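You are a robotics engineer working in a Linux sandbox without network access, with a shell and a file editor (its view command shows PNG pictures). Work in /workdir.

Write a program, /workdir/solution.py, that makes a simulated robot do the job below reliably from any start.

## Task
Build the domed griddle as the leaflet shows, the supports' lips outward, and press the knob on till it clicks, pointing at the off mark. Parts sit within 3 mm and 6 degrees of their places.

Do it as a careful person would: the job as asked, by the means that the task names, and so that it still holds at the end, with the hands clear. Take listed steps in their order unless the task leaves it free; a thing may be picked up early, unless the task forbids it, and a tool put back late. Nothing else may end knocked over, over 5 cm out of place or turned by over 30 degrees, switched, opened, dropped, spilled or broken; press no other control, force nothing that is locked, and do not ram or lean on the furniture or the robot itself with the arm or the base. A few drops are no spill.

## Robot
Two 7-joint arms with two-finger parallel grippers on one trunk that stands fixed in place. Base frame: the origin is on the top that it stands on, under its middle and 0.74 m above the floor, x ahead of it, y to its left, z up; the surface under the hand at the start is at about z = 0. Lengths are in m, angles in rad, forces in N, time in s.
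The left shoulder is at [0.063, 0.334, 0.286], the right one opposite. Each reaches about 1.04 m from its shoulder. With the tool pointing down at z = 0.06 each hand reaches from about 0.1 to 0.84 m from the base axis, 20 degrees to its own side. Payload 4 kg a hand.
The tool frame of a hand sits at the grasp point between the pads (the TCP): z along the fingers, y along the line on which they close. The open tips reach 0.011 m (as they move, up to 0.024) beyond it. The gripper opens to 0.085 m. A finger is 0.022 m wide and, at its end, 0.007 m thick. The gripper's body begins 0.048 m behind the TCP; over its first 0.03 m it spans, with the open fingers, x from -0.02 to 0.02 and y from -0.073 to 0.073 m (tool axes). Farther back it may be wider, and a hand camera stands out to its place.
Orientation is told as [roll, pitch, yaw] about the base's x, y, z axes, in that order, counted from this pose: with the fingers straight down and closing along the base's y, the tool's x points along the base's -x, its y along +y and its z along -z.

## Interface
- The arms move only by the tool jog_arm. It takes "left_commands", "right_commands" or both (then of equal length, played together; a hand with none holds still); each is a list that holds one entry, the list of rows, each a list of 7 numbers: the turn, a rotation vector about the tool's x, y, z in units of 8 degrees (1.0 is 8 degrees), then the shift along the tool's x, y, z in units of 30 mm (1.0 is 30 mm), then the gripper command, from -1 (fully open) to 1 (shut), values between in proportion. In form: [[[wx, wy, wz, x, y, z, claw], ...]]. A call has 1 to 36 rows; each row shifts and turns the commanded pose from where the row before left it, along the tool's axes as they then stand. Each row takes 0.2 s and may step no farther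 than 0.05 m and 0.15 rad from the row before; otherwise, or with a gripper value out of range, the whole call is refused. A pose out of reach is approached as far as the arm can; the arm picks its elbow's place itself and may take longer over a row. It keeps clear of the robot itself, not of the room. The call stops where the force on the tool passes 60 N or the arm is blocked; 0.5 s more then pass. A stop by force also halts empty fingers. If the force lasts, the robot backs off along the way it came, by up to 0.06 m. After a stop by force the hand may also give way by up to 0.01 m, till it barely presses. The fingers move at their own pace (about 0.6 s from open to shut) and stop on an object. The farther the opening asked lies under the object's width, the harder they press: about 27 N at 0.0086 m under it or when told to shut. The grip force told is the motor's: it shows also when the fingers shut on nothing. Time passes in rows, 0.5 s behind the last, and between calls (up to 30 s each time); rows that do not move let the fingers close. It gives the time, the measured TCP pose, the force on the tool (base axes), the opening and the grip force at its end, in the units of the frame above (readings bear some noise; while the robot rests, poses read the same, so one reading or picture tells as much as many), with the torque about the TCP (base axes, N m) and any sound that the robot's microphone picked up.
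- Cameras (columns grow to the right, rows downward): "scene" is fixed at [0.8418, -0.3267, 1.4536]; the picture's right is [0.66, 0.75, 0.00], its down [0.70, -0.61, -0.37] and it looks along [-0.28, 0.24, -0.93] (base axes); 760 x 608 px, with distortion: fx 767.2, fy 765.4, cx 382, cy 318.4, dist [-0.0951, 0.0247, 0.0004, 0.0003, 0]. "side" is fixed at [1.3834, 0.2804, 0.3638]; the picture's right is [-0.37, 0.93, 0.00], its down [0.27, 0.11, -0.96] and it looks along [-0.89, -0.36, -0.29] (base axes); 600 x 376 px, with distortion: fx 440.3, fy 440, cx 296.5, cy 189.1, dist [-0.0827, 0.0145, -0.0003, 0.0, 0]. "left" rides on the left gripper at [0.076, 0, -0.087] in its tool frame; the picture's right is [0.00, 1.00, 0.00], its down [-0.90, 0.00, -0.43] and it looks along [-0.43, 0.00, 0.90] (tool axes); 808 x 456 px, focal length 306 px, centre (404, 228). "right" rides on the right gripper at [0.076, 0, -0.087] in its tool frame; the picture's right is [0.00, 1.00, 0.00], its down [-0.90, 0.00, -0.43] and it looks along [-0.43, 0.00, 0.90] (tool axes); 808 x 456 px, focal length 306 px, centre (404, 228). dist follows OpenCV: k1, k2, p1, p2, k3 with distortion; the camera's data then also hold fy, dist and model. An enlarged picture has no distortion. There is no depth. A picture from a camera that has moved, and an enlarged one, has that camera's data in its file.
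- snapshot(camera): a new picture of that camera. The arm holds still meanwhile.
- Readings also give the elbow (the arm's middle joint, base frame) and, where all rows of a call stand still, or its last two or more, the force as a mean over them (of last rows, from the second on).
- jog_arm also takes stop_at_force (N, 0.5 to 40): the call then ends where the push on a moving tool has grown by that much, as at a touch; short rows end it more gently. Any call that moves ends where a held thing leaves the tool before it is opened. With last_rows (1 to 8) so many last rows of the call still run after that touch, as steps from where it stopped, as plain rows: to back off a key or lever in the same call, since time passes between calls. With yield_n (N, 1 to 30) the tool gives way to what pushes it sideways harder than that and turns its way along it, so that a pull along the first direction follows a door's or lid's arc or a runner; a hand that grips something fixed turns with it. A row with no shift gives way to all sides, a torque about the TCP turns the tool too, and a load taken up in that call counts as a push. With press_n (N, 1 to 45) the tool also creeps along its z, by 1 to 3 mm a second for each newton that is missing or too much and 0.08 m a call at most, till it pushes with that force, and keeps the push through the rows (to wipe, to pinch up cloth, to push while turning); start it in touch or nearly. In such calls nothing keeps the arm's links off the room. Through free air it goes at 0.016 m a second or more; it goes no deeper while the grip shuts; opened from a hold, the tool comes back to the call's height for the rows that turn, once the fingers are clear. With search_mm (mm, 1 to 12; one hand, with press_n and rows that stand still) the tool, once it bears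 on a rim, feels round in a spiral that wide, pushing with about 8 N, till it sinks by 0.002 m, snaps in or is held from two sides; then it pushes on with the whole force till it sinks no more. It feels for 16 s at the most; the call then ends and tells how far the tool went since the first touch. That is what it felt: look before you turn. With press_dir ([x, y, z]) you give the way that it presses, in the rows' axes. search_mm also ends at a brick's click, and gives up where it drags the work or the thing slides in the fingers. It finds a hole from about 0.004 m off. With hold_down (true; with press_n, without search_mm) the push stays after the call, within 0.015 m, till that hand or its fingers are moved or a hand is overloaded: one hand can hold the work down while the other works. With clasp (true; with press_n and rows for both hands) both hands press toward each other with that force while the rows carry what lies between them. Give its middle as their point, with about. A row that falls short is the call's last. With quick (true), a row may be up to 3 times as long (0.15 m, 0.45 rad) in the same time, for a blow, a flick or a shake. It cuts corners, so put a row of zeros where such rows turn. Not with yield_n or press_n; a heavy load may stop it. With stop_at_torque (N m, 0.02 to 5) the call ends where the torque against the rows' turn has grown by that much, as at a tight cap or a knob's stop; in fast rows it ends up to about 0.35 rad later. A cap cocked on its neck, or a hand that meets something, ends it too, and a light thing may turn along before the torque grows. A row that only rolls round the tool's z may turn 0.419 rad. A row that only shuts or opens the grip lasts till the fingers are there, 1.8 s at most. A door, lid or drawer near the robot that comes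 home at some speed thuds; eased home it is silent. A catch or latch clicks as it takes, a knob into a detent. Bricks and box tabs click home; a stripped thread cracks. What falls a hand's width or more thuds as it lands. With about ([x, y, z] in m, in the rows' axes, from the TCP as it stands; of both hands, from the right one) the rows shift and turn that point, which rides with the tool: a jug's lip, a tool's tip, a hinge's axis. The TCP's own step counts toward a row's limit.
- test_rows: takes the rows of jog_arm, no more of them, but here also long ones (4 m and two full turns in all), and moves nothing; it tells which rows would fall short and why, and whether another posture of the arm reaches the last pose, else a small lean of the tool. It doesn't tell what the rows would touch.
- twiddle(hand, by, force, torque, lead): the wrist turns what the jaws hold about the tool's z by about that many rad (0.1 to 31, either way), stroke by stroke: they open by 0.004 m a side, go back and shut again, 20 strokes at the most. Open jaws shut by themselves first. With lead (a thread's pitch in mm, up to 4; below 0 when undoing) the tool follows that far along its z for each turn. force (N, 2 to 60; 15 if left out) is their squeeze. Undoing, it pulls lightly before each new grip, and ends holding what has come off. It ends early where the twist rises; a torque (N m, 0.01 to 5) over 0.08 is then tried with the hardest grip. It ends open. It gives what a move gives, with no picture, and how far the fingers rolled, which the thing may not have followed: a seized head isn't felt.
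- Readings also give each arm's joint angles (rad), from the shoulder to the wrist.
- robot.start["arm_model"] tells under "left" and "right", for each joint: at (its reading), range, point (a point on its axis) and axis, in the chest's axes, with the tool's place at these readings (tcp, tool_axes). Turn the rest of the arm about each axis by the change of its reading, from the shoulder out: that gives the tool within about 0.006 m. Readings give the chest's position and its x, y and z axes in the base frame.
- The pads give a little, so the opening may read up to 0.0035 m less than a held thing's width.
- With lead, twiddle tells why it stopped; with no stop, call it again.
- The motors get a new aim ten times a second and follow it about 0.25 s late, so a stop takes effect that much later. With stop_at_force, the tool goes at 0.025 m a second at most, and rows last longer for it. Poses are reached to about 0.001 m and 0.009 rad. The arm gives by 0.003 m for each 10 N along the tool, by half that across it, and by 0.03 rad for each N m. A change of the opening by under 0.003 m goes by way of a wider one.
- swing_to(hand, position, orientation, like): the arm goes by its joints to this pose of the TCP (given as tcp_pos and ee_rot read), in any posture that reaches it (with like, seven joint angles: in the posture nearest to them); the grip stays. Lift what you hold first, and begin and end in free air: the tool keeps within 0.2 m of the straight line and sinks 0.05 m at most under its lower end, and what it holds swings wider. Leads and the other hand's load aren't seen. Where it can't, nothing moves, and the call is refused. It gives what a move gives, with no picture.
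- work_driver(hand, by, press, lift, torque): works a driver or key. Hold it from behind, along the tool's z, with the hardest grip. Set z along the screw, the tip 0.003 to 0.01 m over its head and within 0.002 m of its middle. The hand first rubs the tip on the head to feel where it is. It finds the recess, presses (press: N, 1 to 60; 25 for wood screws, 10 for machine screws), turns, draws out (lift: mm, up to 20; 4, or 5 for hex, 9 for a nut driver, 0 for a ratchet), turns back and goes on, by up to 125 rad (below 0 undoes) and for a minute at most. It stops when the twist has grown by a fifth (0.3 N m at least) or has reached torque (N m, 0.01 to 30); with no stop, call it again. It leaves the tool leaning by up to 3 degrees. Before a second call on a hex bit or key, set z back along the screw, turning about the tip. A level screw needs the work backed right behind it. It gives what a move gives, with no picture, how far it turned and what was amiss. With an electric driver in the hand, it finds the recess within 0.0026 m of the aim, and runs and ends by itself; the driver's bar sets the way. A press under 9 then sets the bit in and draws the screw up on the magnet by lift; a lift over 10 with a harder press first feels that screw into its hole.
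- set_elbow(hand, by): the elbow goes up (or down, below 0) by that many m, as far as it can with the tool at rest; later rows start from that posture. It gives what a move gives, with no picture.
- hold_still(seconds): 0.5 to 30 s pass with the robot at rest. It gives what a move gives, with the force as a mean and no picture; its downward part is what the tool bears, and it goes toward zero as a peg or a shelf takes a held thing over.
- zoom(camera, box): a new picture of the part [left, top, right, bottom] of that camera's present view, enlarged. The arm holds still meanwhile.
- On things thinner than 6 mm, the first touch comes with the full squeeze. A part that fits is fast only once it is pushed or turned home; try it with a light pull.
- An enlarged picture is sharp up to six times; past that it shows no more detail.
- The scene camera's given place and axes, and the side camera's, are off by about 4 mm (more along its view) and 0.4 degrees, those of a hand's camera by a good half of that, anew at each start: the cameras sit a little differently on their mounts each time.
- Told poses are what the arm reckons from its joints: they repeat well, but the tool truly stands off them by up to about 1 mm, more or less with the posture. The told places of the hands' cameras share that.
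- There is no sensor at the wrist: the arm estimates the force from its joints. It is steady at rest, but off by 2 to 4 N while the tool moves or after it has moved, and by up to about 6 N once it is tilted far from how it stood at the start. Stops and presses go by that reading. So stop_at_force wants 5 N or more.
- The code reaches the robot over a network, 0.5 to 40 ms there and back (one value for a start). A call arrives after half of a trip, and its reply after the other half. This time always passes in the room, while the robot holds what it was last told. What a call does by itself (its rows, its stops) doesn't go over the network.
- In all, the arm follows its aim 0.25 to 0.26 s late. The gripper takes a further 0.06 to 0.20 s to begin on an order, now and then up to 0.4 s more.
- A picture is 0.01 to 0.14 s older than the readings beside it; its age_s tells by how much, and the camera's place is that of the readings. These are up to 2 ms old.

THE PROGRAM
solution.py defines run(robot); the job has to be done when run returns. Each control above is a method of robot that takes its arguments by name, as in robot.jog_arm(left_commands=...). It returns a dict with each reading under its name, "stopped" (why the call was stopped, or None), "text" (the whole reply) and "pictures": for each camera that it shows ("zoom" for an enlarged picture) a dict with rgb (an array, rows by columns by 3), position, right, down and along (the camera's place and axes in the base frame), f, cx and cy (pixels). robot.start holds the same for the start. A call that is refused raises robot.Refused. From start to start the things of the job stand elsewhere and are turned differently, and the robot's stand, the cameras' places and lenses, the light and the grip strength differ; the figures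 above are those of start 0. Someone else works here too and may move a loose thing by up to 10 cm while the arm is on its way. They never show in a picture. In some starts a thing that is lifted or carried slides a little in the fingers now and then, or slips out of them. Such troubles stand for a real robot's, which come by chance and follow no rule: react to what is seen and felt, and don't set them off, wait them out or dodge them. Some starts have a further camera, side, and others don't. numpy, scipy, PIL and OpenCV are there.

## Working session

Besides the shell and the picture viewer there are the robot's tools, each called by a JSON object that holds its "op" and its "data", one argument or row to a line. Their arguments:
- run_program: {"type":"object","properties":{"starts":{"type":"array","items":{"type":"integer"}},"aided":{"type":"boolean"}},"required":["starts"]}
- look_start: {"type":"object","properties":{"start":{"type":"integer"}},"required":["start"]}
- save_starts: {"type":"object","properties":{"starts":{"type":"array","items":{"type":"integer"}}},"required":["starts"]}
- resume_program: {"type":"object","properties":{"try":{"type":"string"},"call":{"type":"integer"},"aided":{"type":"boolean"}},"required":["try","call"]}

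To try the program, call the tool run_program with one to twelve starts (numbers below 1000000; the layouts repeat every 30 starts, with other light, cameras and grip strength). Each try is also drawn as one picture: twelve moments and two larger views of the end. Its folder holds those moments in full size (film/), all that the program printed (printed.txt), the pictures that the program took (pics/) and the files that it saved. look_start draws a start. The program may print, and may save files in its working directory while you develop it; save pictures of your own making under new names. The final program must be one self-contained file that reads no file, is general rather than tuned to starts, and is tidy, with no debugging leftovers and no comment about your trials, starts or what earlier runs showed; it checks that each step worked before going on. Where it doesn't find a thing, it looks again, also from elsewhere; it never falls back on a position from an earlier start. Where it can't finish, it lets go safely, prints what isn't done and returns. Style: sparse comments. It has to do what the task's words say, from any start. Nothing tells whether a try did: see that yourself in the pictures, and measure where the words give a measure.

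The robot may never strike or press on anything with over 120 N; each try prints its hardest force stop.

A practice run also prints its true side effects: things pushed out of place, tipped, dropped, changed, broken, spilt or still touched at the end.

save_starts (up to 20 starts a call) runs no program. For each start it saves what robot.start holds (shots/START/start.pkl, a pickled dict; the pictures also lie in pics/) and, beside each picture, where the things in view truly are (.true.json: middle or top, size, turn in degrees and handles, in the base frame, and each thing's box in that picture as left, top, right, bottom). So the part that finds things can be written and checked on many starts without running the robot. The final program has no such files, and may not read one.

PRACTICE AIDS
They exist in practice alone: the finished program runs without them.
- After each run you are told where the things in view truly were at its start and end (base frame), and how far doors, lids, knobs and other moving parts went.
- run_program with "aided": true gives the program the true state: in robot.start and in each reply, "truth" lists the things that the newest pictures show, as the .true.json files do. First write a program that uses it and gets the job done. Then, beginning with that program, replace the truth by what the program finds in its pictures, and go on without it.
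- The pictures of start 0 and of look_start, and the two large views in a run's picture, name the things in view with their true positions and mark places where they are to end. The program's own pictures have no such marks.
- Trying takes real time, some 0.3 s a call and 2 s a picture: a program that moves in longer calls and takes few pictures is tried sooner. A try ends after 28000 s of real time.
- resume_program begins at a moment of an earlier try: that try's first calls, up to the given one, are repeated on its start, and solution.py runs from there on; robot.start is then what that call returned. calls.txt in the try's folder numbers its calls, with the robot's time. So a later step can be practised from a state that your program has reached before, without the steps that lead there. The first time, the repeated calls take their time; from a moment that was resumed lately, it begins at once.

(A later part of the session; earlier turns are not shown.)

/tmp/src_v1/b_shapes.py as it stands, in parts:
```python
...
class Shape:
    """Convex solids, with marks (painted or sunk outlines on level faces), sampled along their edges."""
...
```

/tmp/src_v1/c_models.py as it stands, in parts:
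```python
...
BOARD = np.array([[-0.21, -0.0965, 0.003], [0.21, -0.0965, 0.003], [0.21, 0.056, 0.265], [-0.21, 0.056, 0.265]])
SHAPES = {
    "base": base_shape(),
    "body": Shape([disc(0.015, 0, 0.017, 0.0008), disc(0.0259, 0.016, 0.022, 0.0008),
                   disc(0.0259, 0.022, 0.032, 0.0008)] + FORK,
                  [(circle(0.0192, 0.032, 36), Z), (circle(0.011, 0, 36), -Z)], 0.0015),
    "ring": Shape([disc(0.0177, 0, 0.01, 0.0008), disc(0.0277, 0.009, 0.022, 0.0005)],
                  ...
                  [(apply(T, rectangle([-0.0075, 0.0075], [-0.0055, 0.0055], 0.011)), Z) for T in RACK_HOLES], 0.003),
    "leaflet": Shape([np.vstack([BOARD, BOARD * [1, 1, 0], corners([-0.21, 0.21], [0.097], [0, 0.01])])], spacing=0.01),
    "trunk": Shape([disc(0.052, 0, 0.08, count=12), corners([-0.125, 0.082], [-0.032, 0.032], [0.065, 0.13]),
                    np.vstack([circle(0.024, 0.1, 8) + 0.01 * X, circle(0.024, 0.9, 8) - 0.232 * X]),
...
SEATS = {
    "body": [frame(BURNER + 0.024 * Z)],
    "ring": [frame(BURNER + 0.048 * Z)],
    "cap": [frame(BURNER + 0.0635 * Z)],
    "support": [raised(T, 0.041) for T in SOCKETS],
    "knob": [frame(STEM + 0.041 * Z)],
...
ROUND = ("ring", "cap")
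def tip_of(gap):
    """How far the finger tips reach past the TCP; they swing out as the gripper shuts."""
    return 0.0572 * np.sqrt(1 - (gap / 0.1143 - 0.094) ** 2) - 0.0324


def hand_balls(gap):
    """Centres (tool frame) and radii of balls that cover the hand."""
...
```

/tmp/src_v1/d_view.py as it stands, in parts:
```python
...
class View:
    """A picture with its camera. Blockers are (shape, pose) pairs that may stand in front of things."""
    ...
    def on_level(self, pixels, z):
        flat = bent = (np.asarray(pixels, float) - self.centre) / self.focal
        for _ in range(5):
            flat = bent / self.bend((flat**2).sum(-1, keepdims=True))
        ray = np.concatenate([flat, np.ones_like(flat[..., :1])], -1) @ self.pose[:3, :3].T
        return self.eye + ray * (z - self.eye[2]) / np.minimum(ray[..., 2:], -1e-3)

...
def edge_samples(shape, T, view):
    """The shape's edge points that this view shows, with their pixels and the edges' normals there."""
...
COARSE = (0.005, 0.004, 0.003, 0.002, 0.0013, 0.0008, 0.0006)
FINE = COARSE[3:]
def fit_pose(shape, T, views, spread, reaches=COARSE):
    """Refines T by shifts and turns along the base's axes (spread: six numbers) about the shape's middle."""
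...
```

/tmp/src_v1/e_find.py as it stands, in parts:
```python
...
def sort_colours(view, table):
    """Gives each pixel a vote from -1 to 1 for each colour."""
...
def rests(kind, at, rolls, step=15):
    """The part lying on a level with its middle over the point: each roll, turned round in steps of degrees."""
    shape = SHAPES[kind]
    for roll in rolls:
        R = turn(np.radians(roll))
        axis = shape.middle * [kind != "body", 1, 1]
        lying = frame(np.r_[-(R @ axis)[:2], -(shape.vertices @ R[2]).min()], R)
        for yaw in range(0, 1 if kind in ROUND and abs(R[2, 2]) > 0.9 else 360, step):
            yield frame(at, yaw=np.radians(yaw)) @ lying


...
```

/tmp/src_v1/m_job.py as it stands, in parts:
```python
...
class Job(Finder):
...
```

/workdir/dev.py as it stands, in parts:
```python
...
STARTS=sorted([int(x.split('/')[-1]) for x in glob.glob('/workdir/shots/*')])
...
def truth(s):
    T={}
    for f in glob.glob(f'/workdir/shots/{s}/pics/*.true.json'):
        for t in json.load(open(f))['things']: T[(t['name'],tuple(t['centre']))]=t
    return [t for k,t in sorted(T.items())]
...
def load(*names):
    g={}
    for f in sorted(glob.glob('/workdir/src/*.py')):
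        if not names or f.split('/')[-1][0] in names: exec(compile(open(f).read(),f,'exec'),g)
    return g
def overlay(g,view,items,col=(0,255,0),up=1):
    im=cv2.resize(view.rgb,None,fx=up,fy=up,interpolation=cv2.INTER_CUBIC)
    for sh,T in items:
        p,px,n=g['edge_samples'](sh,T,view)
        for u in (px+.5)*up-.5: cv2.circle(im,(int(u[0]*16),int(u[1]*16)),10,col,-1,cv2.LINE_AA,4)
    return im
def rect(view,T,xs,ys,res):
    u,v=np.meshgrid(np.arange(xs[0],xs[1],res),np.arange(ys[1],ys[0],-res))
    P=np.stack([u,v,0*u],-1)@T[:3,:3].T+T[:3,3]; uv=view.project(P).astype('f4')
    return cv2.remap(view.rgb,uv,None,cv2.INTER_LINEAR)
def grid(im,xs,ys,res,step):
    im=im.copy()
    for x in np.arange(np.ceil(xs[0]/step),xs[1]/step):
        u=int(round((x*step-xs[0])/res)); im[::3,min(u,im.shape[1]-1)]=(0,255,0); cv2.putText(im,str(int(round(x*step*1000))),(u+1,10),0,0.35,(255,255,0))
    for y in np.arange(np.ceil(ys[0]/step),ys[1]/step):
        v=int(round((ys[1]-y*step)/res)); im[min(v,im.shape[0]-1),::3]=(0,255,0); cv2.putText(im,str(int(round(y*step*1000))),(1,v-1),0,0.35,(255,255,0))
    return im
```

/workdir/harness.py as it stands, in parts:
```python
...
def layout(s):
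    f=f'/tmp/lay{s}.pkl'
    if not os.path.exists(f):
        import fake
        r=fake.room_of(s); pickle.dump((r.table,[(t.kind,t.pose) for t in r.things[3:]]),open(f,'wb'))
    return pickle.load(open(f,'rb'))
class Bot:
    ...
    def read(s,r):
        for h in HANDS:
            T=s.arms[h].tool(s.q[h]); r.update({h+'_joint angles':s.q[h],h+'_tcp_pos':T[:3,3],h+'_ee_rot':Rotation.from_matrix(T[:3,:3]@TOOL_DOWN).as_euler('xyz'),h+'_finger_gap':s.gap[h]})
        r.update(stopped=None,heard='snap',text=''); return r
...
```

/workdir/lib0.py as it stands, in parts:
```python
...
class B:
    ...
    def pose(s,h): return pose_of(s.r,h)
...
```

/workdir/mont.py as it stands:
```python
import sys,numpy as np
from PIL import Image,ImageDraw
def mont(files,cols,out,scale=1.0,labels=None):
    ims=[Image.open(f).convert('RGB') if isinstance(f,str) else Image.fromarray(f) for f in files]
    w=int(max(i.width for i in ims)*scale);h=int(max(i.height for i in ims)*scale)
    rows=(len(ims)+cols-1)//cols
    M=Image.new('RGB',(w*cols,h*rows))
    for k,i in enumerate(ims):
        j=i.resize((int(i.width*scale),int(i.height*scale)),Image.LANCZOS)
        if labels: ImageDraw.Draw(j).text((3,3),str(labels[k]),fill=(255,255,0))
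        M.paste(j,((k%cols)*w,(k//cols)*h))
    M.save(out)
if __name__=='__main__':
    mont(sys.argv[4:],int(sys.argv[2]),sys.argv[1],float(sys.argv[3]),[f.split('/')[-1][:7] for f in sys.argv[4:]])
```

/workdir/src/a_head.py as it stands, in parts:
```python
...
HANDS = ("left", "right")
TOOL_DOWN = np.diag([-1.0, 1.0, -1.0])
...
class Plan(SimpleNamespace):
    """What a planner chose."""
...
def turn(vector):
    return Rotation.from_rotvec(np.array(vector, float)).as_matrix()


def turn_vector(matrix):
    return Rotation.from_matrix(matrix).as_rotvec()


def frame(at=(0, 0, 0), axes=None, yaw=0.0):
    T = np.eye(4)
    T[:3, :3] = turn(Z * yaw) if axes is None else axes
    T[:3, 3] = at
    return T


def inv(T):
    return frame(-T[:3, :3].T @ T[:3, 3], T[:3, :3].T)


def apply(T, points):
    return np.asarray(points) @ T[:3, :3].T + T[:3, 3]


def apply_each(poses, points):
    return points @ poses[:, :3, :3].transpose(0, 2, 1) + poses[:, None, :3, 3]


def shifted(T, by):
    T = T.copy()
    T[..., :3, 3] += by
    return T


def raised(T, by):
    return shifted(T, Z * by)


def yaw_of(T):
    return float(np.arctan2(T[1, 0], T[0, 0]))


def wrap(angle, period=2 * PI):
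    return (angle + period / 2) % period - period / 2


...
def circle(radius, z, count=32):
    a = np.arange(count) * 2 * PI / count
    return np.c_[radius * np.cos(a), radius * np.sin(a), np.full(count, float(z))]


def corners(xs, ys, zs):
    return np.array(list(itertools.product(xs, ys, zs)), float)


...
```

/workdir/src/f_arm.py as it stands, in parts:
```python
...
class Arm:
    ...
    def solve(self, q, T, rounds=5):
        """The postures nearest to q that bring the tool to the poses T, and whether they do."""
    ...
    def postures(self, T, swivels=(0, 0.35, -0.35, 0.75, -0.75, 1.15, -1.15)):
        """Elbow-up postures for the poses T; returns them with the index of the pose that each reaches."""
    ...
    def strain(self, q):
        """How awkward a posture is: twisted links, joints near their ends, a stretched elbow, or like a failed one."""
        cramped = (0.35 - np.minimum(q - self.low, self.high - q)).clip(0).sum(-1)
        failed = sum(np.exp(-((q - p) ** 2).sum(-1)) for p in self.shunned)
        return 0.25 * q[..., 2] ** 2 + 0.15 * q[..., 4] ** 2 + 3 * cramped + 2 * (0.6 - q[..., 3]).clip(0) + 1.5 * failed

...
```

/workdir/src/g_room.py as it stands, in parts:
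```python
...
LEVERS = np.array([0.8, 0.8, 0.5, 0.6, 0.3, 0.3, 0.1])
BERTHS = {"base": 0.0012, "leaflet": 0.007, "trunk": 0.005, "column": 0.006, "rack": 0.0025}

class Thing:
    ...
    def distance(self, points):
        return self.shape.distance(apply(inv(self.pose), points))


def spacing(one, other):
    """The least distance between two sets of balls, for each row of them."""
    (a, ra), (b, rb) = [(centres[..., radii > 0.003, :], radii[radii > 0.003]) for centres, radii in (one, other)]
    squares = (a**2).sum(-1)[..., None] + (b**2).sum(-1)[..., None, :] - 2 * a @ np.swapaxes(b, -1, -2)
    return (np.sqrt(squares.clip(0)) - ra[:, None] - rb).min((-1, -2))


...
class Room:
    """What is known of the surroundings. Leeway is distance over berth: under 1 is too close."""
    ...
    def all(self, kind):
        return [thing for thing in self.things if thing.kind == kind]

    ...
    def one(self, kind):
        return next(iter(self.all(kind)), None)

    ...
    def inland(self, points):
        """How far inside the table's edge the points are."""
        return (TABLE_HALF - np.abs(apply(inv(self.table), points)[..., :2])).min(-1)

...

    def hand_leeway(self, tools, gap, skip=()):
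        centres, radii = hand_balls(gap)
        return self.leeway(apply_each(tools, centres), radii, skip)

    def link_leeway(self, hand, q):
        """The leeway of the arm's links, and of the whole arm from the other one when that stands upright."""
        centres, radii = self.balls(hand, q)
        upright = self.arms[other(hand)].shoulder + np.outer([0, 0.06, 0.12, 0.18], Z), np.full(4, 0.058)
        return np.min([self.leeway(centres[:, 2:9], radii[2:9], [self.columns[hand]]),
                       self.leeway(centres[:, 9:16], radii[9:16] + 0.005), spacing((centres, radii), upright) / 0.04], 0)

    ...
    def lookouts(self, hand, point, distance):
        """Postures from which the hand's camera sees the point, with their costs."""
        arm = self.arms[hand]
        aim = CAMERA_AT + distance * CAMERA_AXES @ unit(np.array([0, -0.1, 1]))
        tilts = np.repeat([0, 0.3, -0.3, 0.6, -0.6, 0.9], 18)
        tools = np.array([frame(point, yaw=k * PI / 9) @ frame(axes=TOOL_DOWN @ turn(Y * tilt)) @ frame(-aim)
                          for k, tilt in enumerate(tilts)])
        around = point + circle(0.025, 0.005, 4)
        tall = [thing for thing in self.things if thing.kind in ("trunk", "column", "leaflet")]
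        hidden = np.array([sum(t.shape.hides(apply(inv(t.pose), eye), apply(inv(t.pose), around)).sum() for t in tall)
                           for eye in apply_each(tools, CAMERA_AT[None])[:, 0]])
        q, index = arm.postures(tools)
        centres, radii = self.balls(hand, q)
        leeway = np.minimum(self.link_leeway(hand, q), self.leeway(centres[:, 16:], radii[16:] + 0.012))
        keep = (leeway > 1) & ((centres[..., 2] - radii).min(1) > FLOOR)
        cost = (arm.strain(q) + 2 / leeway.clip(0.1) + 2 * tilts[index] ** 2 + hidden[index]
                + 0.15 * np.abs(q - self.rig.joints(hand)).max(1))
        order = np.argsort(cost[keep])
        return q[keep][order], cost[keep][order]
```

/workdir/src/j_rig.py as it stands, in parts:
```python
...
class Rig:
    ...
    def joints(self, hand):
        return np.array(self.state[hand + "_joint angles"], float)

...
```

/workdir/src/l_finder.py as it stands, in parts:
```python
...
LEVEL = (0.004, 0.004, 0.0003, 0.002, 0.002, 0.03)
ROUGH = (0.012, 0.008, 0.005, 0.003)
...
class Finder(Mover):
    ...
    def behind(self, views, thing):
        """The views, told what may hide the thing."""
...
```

View /workdir/v/a.png

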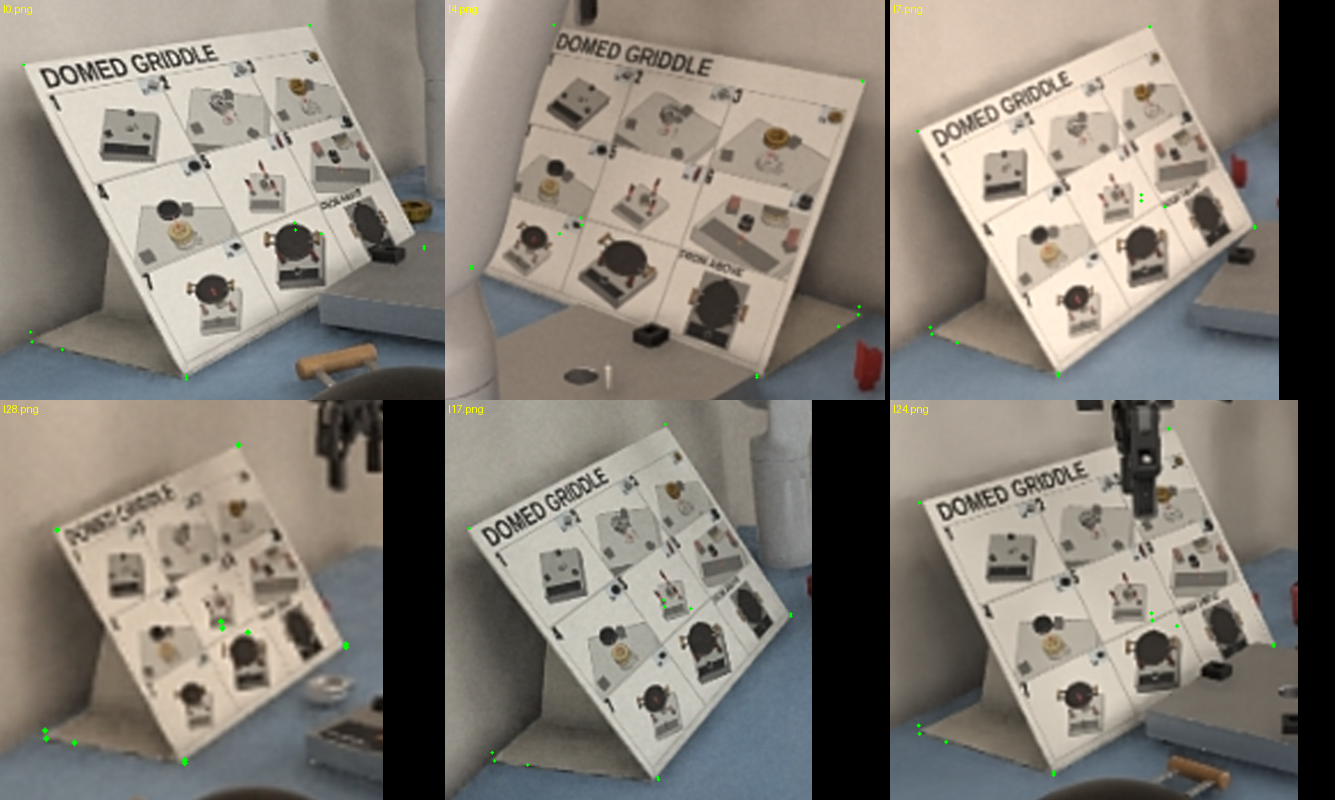

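```bash
cd /workdir && cat > src/h_grips.py <<'EOF'
# ---------------------------------------------------------------- gripping the small parts

SPARE = 0.013
# Widths across the part's y and x, height of the grip's middle, how far the tips go past it, their lowest place.
GRIPS = {
    "body": (0.0518, 0.0518, 0.024, 0.005, 0.018),
    "ring": (0.0554, 0.0554, 0.0155, 0.006, 0.003),
    "cap": (0.0556, 0.0556, 0.0125, 0.0035, 0.004),
    "knob": (0.033, 0.033, 0.011, 0.006, 0.004),
    "support": (0.0132, 0.0218, 0.03, 0.007, 0.0145),
}
# The lean (degrees) at which an overturned part is set down: the discs then tip upright, the knob lies on its side.
TIPPED = {"body": 70, "ring": 72, "cap": 76, "knob": 90, "support": 90}


def grips(thing, goal):
    """Poses of the tool on the part that suit both its place and the goal; each with a width and a cost."""
    across_y, across_x, height, bite, lowest = GRIPS[thing.kind]
    offsets = corners(np.linspace(-0.009, 0.009, 19), [0], np.arange(bite, -0.001, -0.0005))
    penalty = 100 * np.hypot(bite - offsets[:, 2], 0.5 * offsets[:, 0])
    ups, found = np.array([thing.pose[2, :3], goal[2, :3]]), []
    grounds = np.where(ups[:, 2] > 0.9, lowest, (thing.shape.vertices @ ups.T).min(0) + 0.002)
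    grounds = np.maximum(grounds, [0.002 - thing.pose[2, 3], 0.002 - goal[2, 3]])
    for yaw, tilt in itertools.product(range(0, 360, 90 if thing.kind == "support" else 15), range(-180, 180, 10)):
        axes = turn(Z * np.radians(yaw)) @ turn(Y * np.radians(tilt)) @ TOOL_DOWN
        leans, slants = np.arccos((-ups @ axes[:, 2]).clip(-1, 1)), np.abs(ups @ axes[:, :2])
        if leans.max() > 1.25 or slants[:, 1].max() > 0.6:
            continue
        width, tips = across_x if yaw % 180 else across_y, height * Z + offsets @ axes.T
        cost = np.where((tips @ ups.T - slants @ [0.011, width / 2] >= grounds).all(1), penalty, np.inf)
        tool = frame(tips[cost.argmin()] - tip_of(width) * axes[:, 2], axes)
        centres, radii = hand_balls(width + 0.006)
        if np.isfinite(cost.min()) and (thing.shape.distance(apply(tool, centres)) - radii).min() > 0.002:
            found.append(Plan(tool=tool, width=width, cost=(leans**2).sum() + 3 * slants[:, 1].sum() + cost.min()))
    return found


def backed_off(tools, height):
    """The tool poses lifted straight, and from there up and back till the TCP is that high."""
    near = raised(tools, 0.03)
    way = Z - tools[..., :3, 2]
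    return near, shifted(near, way / way[..., 2:] * (height - near[..., 2:3, 3]).clip(0.02))


def approaches(room, hand, tools, gap, height, skip):
    """For each tool pose: the cost of going there from above, and the posture to start from."""
    arm, cost, start = room.arms[hand], np.full(len(tools), np.inf), np.zeros((len(tools), 7))
    near, far = backed_off(tools, height)
    leeway = np.min([room.hand_leeway(T, gap, skip) for T in (tools, (tools + near) / 2, near, (near + far) / 2)]
                    + [room.hand_leeway(far, gap, skip, 0.01)], 0)
    fits = np.flatnonzero(leeway > 1)
    q, index = arm.postures(tools[fits]) if len(fits) else ([], [])
    if len(q):
        index = fits[index]
        above, reached = arm.solve(q, far[index], 6)
        links = np.minimum(room.link_leeway(hand, q), room.link_leeway(hand, above, 0.007))
        total = (np.maximum(arm.strain(q), arm.strain(above)) + 2 / links.clip(0.1) + 2 / leeway[index]
                 + 0.1 * np.abs(above - room.rig.joints(hand)).max(1))
        for k in np.argsort(-total):
            if reached[k] and links[k] > 1 and above[k, 3] > 0.3:
                cost[index[k]], start[index[k]] = total[k], above[k]
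    return cost, start


def beneath(room, thing):
    """The part itself and those that it is to lie on."""
    return [thing] + [t for t in room.things if thing.kind in ROUND and t.seat is not None]


def turns_of(kind, place):
    """The poses in which a part of that kind fills the place."""
    return [place @ frame(yaw=yaw) for yaw in np.radians(range(0, 360, {"dome": 180, "ring": 15, "cap": 15}.get(kind, 360)))]


def plan_move(room, thing, goals, hands=HANDS):
    """The best hand and grip for taking a part from where it is to one of the goals (all leaning alike), or None."""
    best, options, skip, picks = None, grips(thing, goals[0]), beneath(room, thing), []
    for hand, width in itertools.product(hands, {grip.width for grip in options}):
        group = [grip for grip in options if grip.width == width]
        costs, starts = approaches(room, hand, thing.pose @ [grip.tool for grip in group], width + SPARE, 0.115, skip)
        picks += [Plan(thing=thing, hand=hand, tool=grip.tool, width=width, cost=grip.cost + cost, start=start)
                  for grip, cost, start in zip(group, costs, starts) if np.isfinite(cost)]
    for pick in sorted(picks, key=lambda pick: pick.cost):
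        if best and pick.cost + 0.7 > best.cost:
            break
        costs, _ = approaches(room, pick.hand, np.array(goals) @ pick.tool, pick.width + 0.008, 0.15, skip)
        pick.cost, pick.goal = pick.cost + costs.min(), goals[costs.argmin()]
        if pick.cost < (best.cost if best else np.inf):
            best = pick
    return best


def open_spots(room, thing):
    """Three points on the table with room round them, the handiest first."""
    points = corners(np.arange(0.15, 0.8, 0.025), np.arange(-0.8, 0.8, 0.025), [0])
    clear = np.min([t.distance(points + 0.012 * Z) for t in room.things if t is not thing] + [room.inland(points)], 0)
    reach = np.linalg.norm(points[:, None] - [arm.shoulder for arm in room.arms.values()], axis=2).min(1)
    cost = (sum(0.3 * np.linalg.norm(points - t.middle, axis=1) for t in (thing, room.one("base")))
            + np.abs(reach - 0.55) - 5 * clear.clip(max=0.14))
    spots = []
    for k in np.argsort(cost):
        if len(spots) < 3 and clear[k] > 0.06 and all(np.linalg.norm(points[k] - spot) > 0.12 for spot in spots):
            spots.append(points[k])
    return spots


def resting_places(room, thing, roll):
    return [T for spot in open_spots(room, thing) for T in rests(thing.kind, spot, [roll], 45)]


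def plan_aside(room, thing, hands=HANDS):
    """A move to an open spot of the table that leaves the part as near to upright as one grip can."""
    sides = circle(TIPPED[thing.kind], 0, 4 if thing.kind == "support" else 12) if thing.pose[2, 2] < -0.5 else []
    for rolls in ([0 * X], sides, [np.degrees(turn_vector(thing.pose[:3, :3]))]):
        plans = [plan_move(room, thing, resting_places(room, thing, roll), hands) for roll in rolls]
        if any(plans):
            return min(filter(None, plans), key=lambda plan: plan.cost)
    return None


EOF
python3 - <<'EOF'
p='/workdir/src/g_room.py'; s=open(p).read()
s=s.replace('''    def hand_leeway(self, tools, gap, skip=()):
        centres, radii = hand_balls(gap)
        return self.leeway(apply_each(tools, centres), radii, skip)

    def link_leeway(self, hand, q):''','''    def hand_leeway(self, tools, gap, skip=(), margin=0.0):
        centres, radii = hand_balls(gap)
        return self.leeway(apply_each(tools, centres), radii + margin, skip)

    def link_leeway(self, hand, q, margin=0.0):''')
s=s.replace('''        return np.min([self.leeway(centres[:, 2:9], radii[2:9], [self.columns[hand]]),
                       self.leeway(centres[:, 9:16], radii[9:16] + 0.005), spacing((centres, radii), upright) / 0.04], 0)''','''        return np.min([self.leeway(centres[:, 2:9], radii[2:9] + margin, [self.columns[hand]]),
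                       self.leeway(centres[:, 9:16], radii[9:16] + margin + 0.005),
                       spacing((centres, radii), upright) / 0.04], 0)''')
s=s.replace('"leaflet": 0.007','"leaflet": 0.005')
s=s.replace("leeway = np.minimum(self.link_leeway(hand, q), self.leeway(centres[:, 16:], radii[16:] + 0.012))","leeway = np.minimum(self.link_leeway(hand, q, 0.01), self.leeway(centres[:, 16:], radii[16:] + 0.012))")
open(p,'w').write(s)
p='/workdir/src/e_find.py'; s=open(p).read()
s=s.replace('''        for yaw in range(0, 1 if kind in ROUND and abs(R[2, 2]) > 0.9 else 360, step):
            yield frame(at, yaw=np.radians(yaw)) @ lying''','''        for yaw in range(0, 360, step):
            yield frame(at, yaw=np.radians(yaw)) @ lying''')
open(p,'w').write(s)
EOF
grep -n "rests(" src/*.py
```

```text
src/e_find.py:141:def rests(kind, at, rolls, step=15):
src/h_grips.py:108:    return [T for spot in open_spots(room, thing) for T in rests(thing.kind, spot, [roll], 45)]
src/l_finder.py:156:        poses = [*rests(kind, at, ROLLS[kind]), *(T @ frame(yaw=yaw) for T in holes for yaw in (0, PI))]
src/m_job.py:291:                                     for T in rests(load.thing.kind, spot, ROLLS[load.thing.kind][:1], 45)])
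```

```bash
cd /workdir && grep -h "spotted leaflet" runs/01[37]*/log.txt | sed 's/.*ERR/ERR/' ; grep -n -B6 -A22 "slipped" runs/017_start1/log.txt | cut -c1-230 | head -60; export OMP_NUM_THREADS=1; cat > t4.py <<'EOF'
from harness import *
o=[]
for n in STARTS:
    tb,th=layout(n); L=[t for k,t in th if k=='leaflet'][0]; l=apply(inv(tb),L[:3,3]); r=apply(inv(tb),np.zeros(3)); o.append(round(r[1]*np.sign(l[1]),2))
print(o)
EOF
python3 t4.py | sed 's/np.float64//g'
```

```text
ERR[-0.8 -2.8 -0.5] dyaw-0.3 tilt0
ERR[ 1.5 -0.1 -0.5] dyaw0.4 tilt0
ERR[ 7.4  7.  -0.5] dyaw-1.1 tilt0
ERR[ 0.5  0.1 -0.5] dyaw-0.5 tilt0
ERR[-2.   6.  -0.5] dyaw-0.5 tilt0
ERR[-8.8  1.3 -0.5] dyaw0.4 tilt0
28-[ 14   32.3]   . swing 0 r[ 37.8 113.1 114.3] F[0.3 0.5 0.6] g0.0652 dq0.04  
29-[ 15   33.5] examine body True col0.39 edg0.86 [ 34.6 106.6   0.6] yaw18.1 up[-0.01 -0.    1.  ] ERR[-0.7 -0.2  0.5] dyaw-0.9 tilt0 3.0s
30-[ 16   33.5]   . jog_a 1 r[ 38.2 112.4 115.6] F[ 0.1  0.3 -0.7] g0.0652   
31-[ 17   37.3]   . jog_a 16 stop_=7 r[ 35.9 109.1  41.6] F[ 0.  -1.1  0.7] g0.0652   
32-[ 18   41.0]   . jog_a 1 r[ 35.9 109.1  41.7] F[-0.3 -1.4  0.2] g0.052   
33-[ 19   42.4]   . jog_a 6 r[ 37.6 111.7 115.9] F[ 0.  -0.8 -0.7] g0.0  STOP in row 6 (right hand): the held thing left the tool 
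34:[ 19   44.9] ! take the body slipped out of the fingers
35:[ 19   44.9] ! fit_part the body slipped out of the fingers
36-[ 19   44.9] > fit_part body
37-[ 20   44.9]   . swing 0 l[209.9 590.1 299.6] F[-0.2 -0.2  0.2] g0.0851 dq0.05  
38-[ 21   46.2]   . swing 0 r[ 50.3 134.4 195.8] F[ 0.7  0.  -0.9] g0.0 dq0.02  
39-[ 22   47.4] > comb body
40-[ 22   47.4] examine body False col0.67 edg0.10 [-130.8  354.3   -0. ] yaw-126.0 up[ 0. -0.  1.] ERR[-187.9  251.7   -2. ] dyaw-159.0 tilt55 2.9s
41-[ 22   47.4] examine body False col0.70 edg0.13 [-261.4  261.6   12.1] yaw98.9 up[0.83 0.07 0.56] ERR[-310.9  155.8    8.7] dyaw65.9 tilt55 3.1s
42-[ 22   47.4] examine body False col0.80 edg0.05 [-327.3  184.6   12.1] yaw-100.5 up[ 0.53 -0.64  0.56] ERR[-368.6   85.3    6.7] dyaw-133.5 tilt55 2.9s
43-[ 22   47.4] examine body True col0.06 edg0.66 [ 37.2 102.   12.1] yaw34.3 up[-0.35  0.75  0.56] ERR[-0.5 -0.1  0.6] dyaw1.3 tilt55 2.7s
44-[ 22   47.4] examine body False col0.79 edg0.08 [285.1  94.2  40. ] yaw74.2 up[ 0. -0.  1.] ERR[233.9   3.8  38. ] dyaw41.2 tilt55 3.5s
45-[ 22   47.4] examine body False col0.81 edg0.08 [286.8  92.6  40. ] yaw78.7 up[-0. -0.  1.] ERR[235.1   2.4  38. ] dyaw45.7 tilt55 3.4s
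46-[ 22   47.4] examine body False col0.59 edg0.07 [318.4  95.1  52.1] yaw106.5 up[-0.41 -0.72  0.56] ERR[250.4   4.4  40.2] dyaw73.5 tilt55 2.9s
47-[ 23   47.4] plan_move body NONE 0.1s
48-[ 24   47.4]   . swing 0 r[ 59.8 -30.2 300. ] F[-0.8  0.  -0.9] g0.0 dq0.00  
49-[ 25   73.1]   . swing 0 l[330.5 126.2 206.6] F[-0.7 -0.6 -1. ] g0.0851 dq0.06  
50-[ 27   78.2]   . swing 0 l[393.  169.3 206.8] F[-0.7 -0.8 -0.4] g0.0851 dq0.01  
51-[ 29   83.5]   . swing 0 l[323.4 194.5 206.8] F[-0.8 -0.5 -0.2] g0.0851 dq0.04  
52-[ 30   94.4] calibrate left [ 1.1  1.9 -0.8] [0.0581 0.0762 0.0333] share0.72 [346.1 164.8   0. ] yaw-133.5 up[0. 0. 1.]  ERR[-0.9 -0.2  2.5] dyaw0.5 tilt0
53-[ 30   94.4] > study body
54-[ 31   94.4]   . swing 0 r[ 50.9  97.1 138. ] F[-0.8 -1.9 -0.3] g0.0 dq0.01  
55-[ 33   97.1] examine ring True col0.56 edg0.73 [161.1  17.    0.1] yaw-1.1 up[ 0. -0.  1.] ERR[ 0.  -1.   0.1] dyaw-4.1 tilt0 0.4s
56-[ 33   97.1] examine knob True col0.46 edg0.64 [ 81.4 -36.5  -0. ] yaw129.8 up[0. 0. 1.] ERR[-0.6 -1.5 -0.7] dyaw1.8 tilt0 1.2s
57-[ 33   97.1] examine body True col0.38 edg0.71 [ 36.9 102.1  12.1] yaw32.1 up[-0.42  0.72  0.56] ERR[-0.6 -0.1  0.3] dyaw-0.9 tilt55 2.5s
--
170-[ 97  336.4]   . swing 0 r[-155.7  181.6  115.1] F[ 1.4 -1.4 -1.5] g0.0652 dq0.00  
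171-[ 98  340.0] examine body True col0.39 edg0.92 [-155.7  181.4    0.2] yaw91.3 up[0. 0. 1.] ERR[-0.8 -0.7  0.2] dyaw0.3 tilt0 2.6s
172-[ 99  340.0]   . jog_a 1 r[-155.8  181.4  114.9] F[ 0.9 -0.9 -1.4] g0.0652   
173-[100  343.5]   . jog_a 16 stop_=7 r[-156.1  181.3   39.6] F[-0.2  0.   0.9] g0.0652   
174-[101  347.2]   . jog_a 1 r[-156.1  181.4   39.7] F[0.2 0.  0.9] g0.0511   
175-[102  348.6]   . jog_a 6 r[-156.5  180.9  114.6] F[ 0.5  1.  -0.8] g0.0  STOP in row 6 (right hand): the held thing left the tool 
176:[102  350.9] ! take the body slipped out of the fingers
177:[102  350.9] ! fit_part the body slipped out of the fingers
178-[102  350.9] > fit_part body
179-[103  350.9]   . swing 0 r[-140.   209.6  194.5] F[ 0.9 -0.4 -0.4] g0.0 dq0.03  
180-[104  353.8] > comb body
181-[104  353.8] examine body True col0.49 edg0.53 [-253.2  187.    32. ] yaw85.3 up[-0.  0. -1.] ERR[-0.6  0.9 -0. ] dyaw-0.7 tilt180 2.8s
182-[104  353.8] examine body False col0.00 edg0.00 [-108.1  249.4    0. ] yaw60.0 up[0. 0. 1.] ERR[147.4  62.4   0. ] dyaw-26.0 tilt180 1.7s
183-[104  353.8] examine body False col0.20 edg0.15 [-25.5  34.2  -0. ] yaw-119.6 up[0. 0. 1.] ERR[ 223.1 -164.8    0. ] dyaw154.4 tilt180 2.5s
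184-[104  353.8] examine body False col0.00 edg0.00 [192.9 172.    0. ] yaw0.0 up[0. 0. 1.] ERR[451.8 -21.    0. ] dyaw-86.0 tilt180 1.4s
185-[104  353.8] examine body False col0.24 edg0.14 [220.7 139.2  40. ] yaw63.3 up[ 0. -0.  1.] ERR[475.8 -47.7  40. ] dyaw-22.7 tilt180 3.0s
186-[105  353.8] plan_move body NONE 0.0s
187-[105  353.8] > study body
188-[105  353.8] route right None 3.2s
189-[105  353.8] route right None 3.4s
190-[105  353.8] route right 2 0.9s
191-[106  353.8]   . swing 0 r[ 41.5  86.1 280.8] F[-0.5 -1.1  0.1] g0.0 dq0.02  
192-[107  375.9]   . swing 0 r[ 423.8 -120.4  329.7] F[-0.4 -0.6  1.2] g0.0 dq0.00  
193-[107  378.4] route left 2 2.2s
194-[108  378.4]   . swing 0 l[231.   92.2 323.9] F[ 0.1  0.4 -0.5] g0.0619 dq0.20  
195-[109  383.7]   . swing 0 l[ 15.7 168.5 278.3] F[-1.  -0.6 -0.5] g0.0619 dq0.08  
196-[110  387.2]   . swing 0 l[-252.   194.4  136.1] F[-0.9 -0.7 -0.8] g0.0619 dq0.06  
197-[112  389.9] examine body True col0.56 edg0.67 [-252.8  186.    32.2] yaw86.1 up[-0. -0. -1.] ERR[-0.4 -0.1  0.2] dyaw0.1 tilt180 2.4s
198-[112  389.9] plan_move body NONE 0.0s
[(-0.06), (-0.08), (-0.24), (-0.35), (-0.24), (-0.05), (-0.29), (-0.05), (-0.06), (-0.04), (-0.06), (-0.05), (-0.04), (-0.34), (-0.02), (-0.04), (-0.09), (-0.34), (-0.09), (-0.06), (-0.32), (-0.09), (-0.09), (-0.03), (-0.29), (-0.34), (-0.34), (-0.05), (-0.05), (-0.06)]
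```

```bash
cd /workdir && python3 - <<'EOF'
p='/workdir/src/c_models.py'; s=open(p).read()
s=s.replace('''    "leaflet": Shape([np.vstack([BOARD, BOARD * [1, 1, 0], corners([-0.21, 0.21], [0.097], [0, 0.01])])], spacing=0.01),
''','''    "leaflet": Shape([np.vstack([BOARD, BOARD + [0, 0.002, -0.001]]), corners([-0.21, 0.21], [-0.094, 0.097], [0, 0.003]),
                      np.vstack([BOARD * [0.85, 1, 0.98], BOARD * [0.85, 1, 0]])], spacing=0.005),
''')
open(p,'w').write(s)
EOF
cat > replay.py <<'EOF'
from dev import *
G=load(); globals().update(G)
np.set_printoptions(precision=2,suppress=True,linewidth=170)
def views_in(run):
    return pickle.load(open(f'/workdir/runs/{run}/views.pkl','rb'))
def view_of(d):
    v=View(dict(d['pic'],rgb=cv2.imdecode(d['png'],1)),d['fix'],d['tool']); v.clear=cv2.imdecode(d['clear'],0)
    if d['tint'] is not None: sort_colours(v,d['tint'])
    return v
def finder_of(d):
    f=Job.__new__(Job); f.rig=SimpleNamespace(held=dict.fromkeys(HANDS),arms={},fixes={}); r=f.room=Room.__new__(Room); r.things=[]; r.table=d['table']; r.walls=d['walls']; f.refuted=[]; f.tour=[]
    for k,T,seat in d['things']:
        t=Thing(k,T); t.seat=None if seat is None else SEATS[k][seat]; r.things.append(t)
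    return f
def err(d,kind,T):
    c=apply(T,SHAPES[kind].middle); L=d['truth'].get(kind,[])
    if not L: return None
    t=min(L,key=lambda t:np.linalg.norm(c-t['centre'])); return np.r_[(c-t['centre'])*1e3,np.degrees(wrap(yaw_of(T)-np.radians(t['yaw']))),t['tilt']]
EOF
cat > t5.py <<'EOF'
from replay import *
for run in ('017_start12','017_start20','017_start26','017_start5','017_start9','017_start1'):
    V=views_in(run); o=[]
    for d in V[3:]:
        if not d['wide'] or d['fix'] is None: continue
        f=finder_of(d); L=f.room.one('leaflet'); v=view_of(d); n=len(edge_samples(L.shape,L.pose,v)[0])
        if np.min(L.distance(v.on_level(v.centre,0)))>0.15: continue
        T,sh=fit_pose(L.shape,L.pose,f.behind([v],L),LEVEL,ROUGH+FINE); e0=err(d,'leaflet',L.pose); e=err(d,'leaflet',T)
        o.append(f"n{n} s{sh:.2f} {e[[0,1,3]].round(1)}")
    print(run,e0[[0,1,3]].round(1),' | '.join(o[:8]))
EOF
OMP_NUM_THREADS=1 python3 t5.py
```

```text
017_start12 [ 1.5 -0.1  0.4] n33 s0.96 [ 0.4 -0.1  0.5] | n167 s0.82 [ 1.8 -4.2  0.3] | n147 s0.67 [ 1.9 -5.1  0.4] | n78 s0.94 [-0.3 -0.5  0.5] | n169 s0.62 [ 0.8 -0.8  0.3] | n93 s0.58 [ 1.8 -1.1  0.3] | n59 s0.49 [ 1.5 -0.6  1.2] | n51 s0.49 [ 0.7 -0.4  0.8]
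017_start20 [ 7.4  7.  -1.1] n104 s0.34 [ 8.1  6.5 -0.7] | n139 s0.90 [ 6.7  5.3 -0.7] | n144 s0.50 [ 8.1  6.2 -0.7] | n98 s0.55 [ 8.1  6.3 -0.8] | n152 s0.94 [ 6.1  7.4 -0.2]
017_start26 [ 0.5  0.1 -0.5] n28 s0.00 [ 1.5 -0.   0.1] | n348 s0.75 [ 0.2  0.4 -0.2] | n160 s0.78 [ 1.1  1.2 -0.2] | n83 s0.64 [ 1.7  0.  -0.2] | n208 s0.95 [ 1.1  0.  -0.4] | n170 s0.99 [ 1.3  0.  -0.4]
017_start5 [-2.   6.  -0.5] n148 s0.58 [1.5 2.6 0. ] | n129 s0.88 [-1.2 -1.5 -0.2] | n118 s0.90 [-1.8  0.5  0.7] | n114 s0.92 [ 0.3  5.3 -0.1]
017_start9 [-8.8  1.3  0.4] n216 s0.37 [-5.3 -1.8  0.5] | n203 s0.31 [-7.5 -1.9  0.4] | n206 s0.30 [-7.7 -1.9  0.4] | n201 s0.30 [-7.2 -2.   0.4] | n200 s0.30 [-6.6 -1.3  0.6] | n200 s0.29 [-6.7 -1.9  0.4] | n201 s0.30 [-6.7 -1.   0.7] | n201 s0.30 [-7.2 -1.7  0.4]
017_start1 [-8.8  1.3  0.4] 
```

```bash
cd /workdir && cat > t5.py <<'EOF'
from replay import *
ims=[]
for run,want in (('017_start20',(139,152)),('017_start9',(216,)),('017_start12',(167,))):
    V=views_in(run)
    for d in V[3:]:
        if not d['wide'] or d['fix'] is None: continue
        f=finder_of(d); L=f.room.one('leaflet'); v=view_of(d); n=len(edge_samples(L.shape,L.pose,v)[0])
        if n not in want or np.min(L.distance(v.on_level(v.centre,0)))>0.15: continue
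        T,sh=fit_pose(L.shape,L.pose,f.behind([v],L),LEVEL,ROUGH+FINE); t=d['truth']['leaflet'][0]; print(t)
        U=frame(np.r_[t['centre'][:2],0],yaw=np.radians(t['yaw']))
        v.rgb=overlay(G,v,[(L.shape,U)],(255,0,0)); ims.append(f'/tmp/o{len(ims)}.png'); Image.fromarray(overlay(G,v,[(L.shape,T)])).save(ims[-1])
import os; os.system('python3 mont.py v/a.png 2 0.9 '+' '.join(ims[:4]))
EOF
OMP_NUM_THREADS=1 python3 t5.py
```

```text
{'name': 'leaflet', 'centre': [0.537, -0.062, 0.133], 'size': [0.42, 0.193, 0.265], 'yaw': -135.0, 'tilt': 0, 'foot_top_z': [0.0, 0.265]}
{'name': 'leaflet', 'centre': [0.537, -0.062, 0.133], 'size': [0.42, 0.193, 0.265], 'yaw': -135.0, 'tilt': 0, 'foot_top_z': [0.0, 0.265]}
{'name': 'leaflet', 'centre': [0.501, -0.35, 0.133], 'size': [0.42, 0.193, 0.265], 'yaw': -178.0, 'tilt': 0, 'foot_top_z': [0.0, 0.265]}
{'name': 'leaflet', 'centre': [0.575, -0.35, 0.133], 'size': [0.42, 0.193, 0.265], 'yaw': -176.0, 'tilt': 0, 'foot_top_z': [0.0, 0.265]}
```

View /workdir/v/a.png

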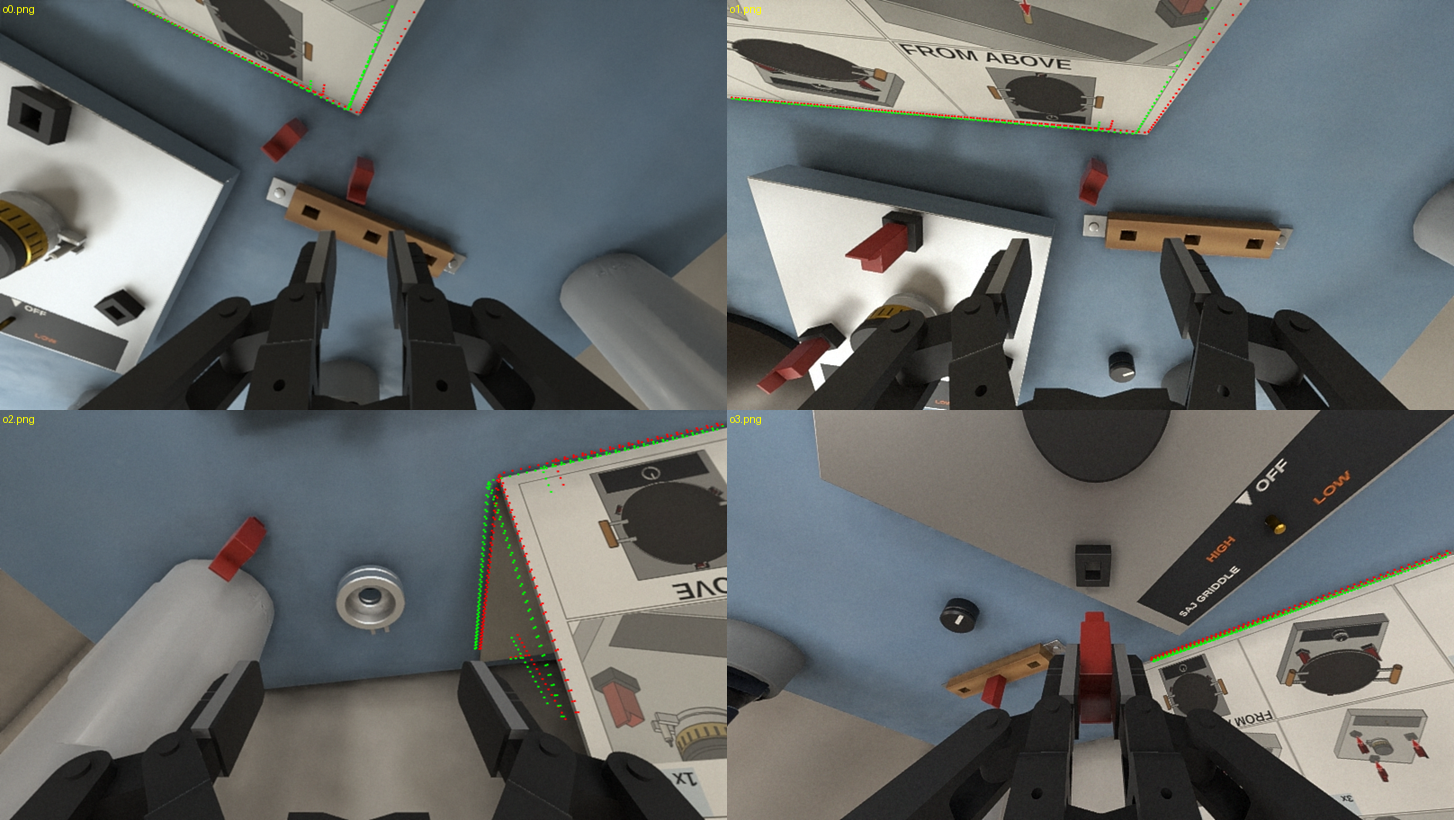

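```bash
cd /workdir && cat > t5.py <<'EOF'
from replay import *
import os
ims=[]
slope=np.array([0,0.1525,0.262]); Lh=np.linalg.norm(slope); e=slope/Lh
B=frame([0,-0.0965,0.003],np.array([X,e,np.cross(X,e)]).T)
for s in (4,28):
    d=start(s); v=View(d['pictures']['scene']); t=one(truth(s),'leaflet'); L=Thing('leaflet',frame(np.r_[t['centre'][:2],0],yaw=np.radians(t['yaw'])))
    T=fit_pose(L.shape,L.pose,[v],LEVEL,COARSE)[0]
    im=rect(v,T@B,(-0.22,0.22),(-0.01,0.32),0.0006); im=grid(im,(-0.22,0.22),(-0.01,0.32),0.0006,0.05); ims.append(f'/tmp/o{len(ims)}.png'); Image.fromarray(im).save(ims[-1])
os.system('python3 mont.py v/a.png 2 1 '+' '.join(ims)); print(Lh)
EOF
OMP_NUM_THREADS=1 python3 t5.py
```

```text
0.30315054016115495
```

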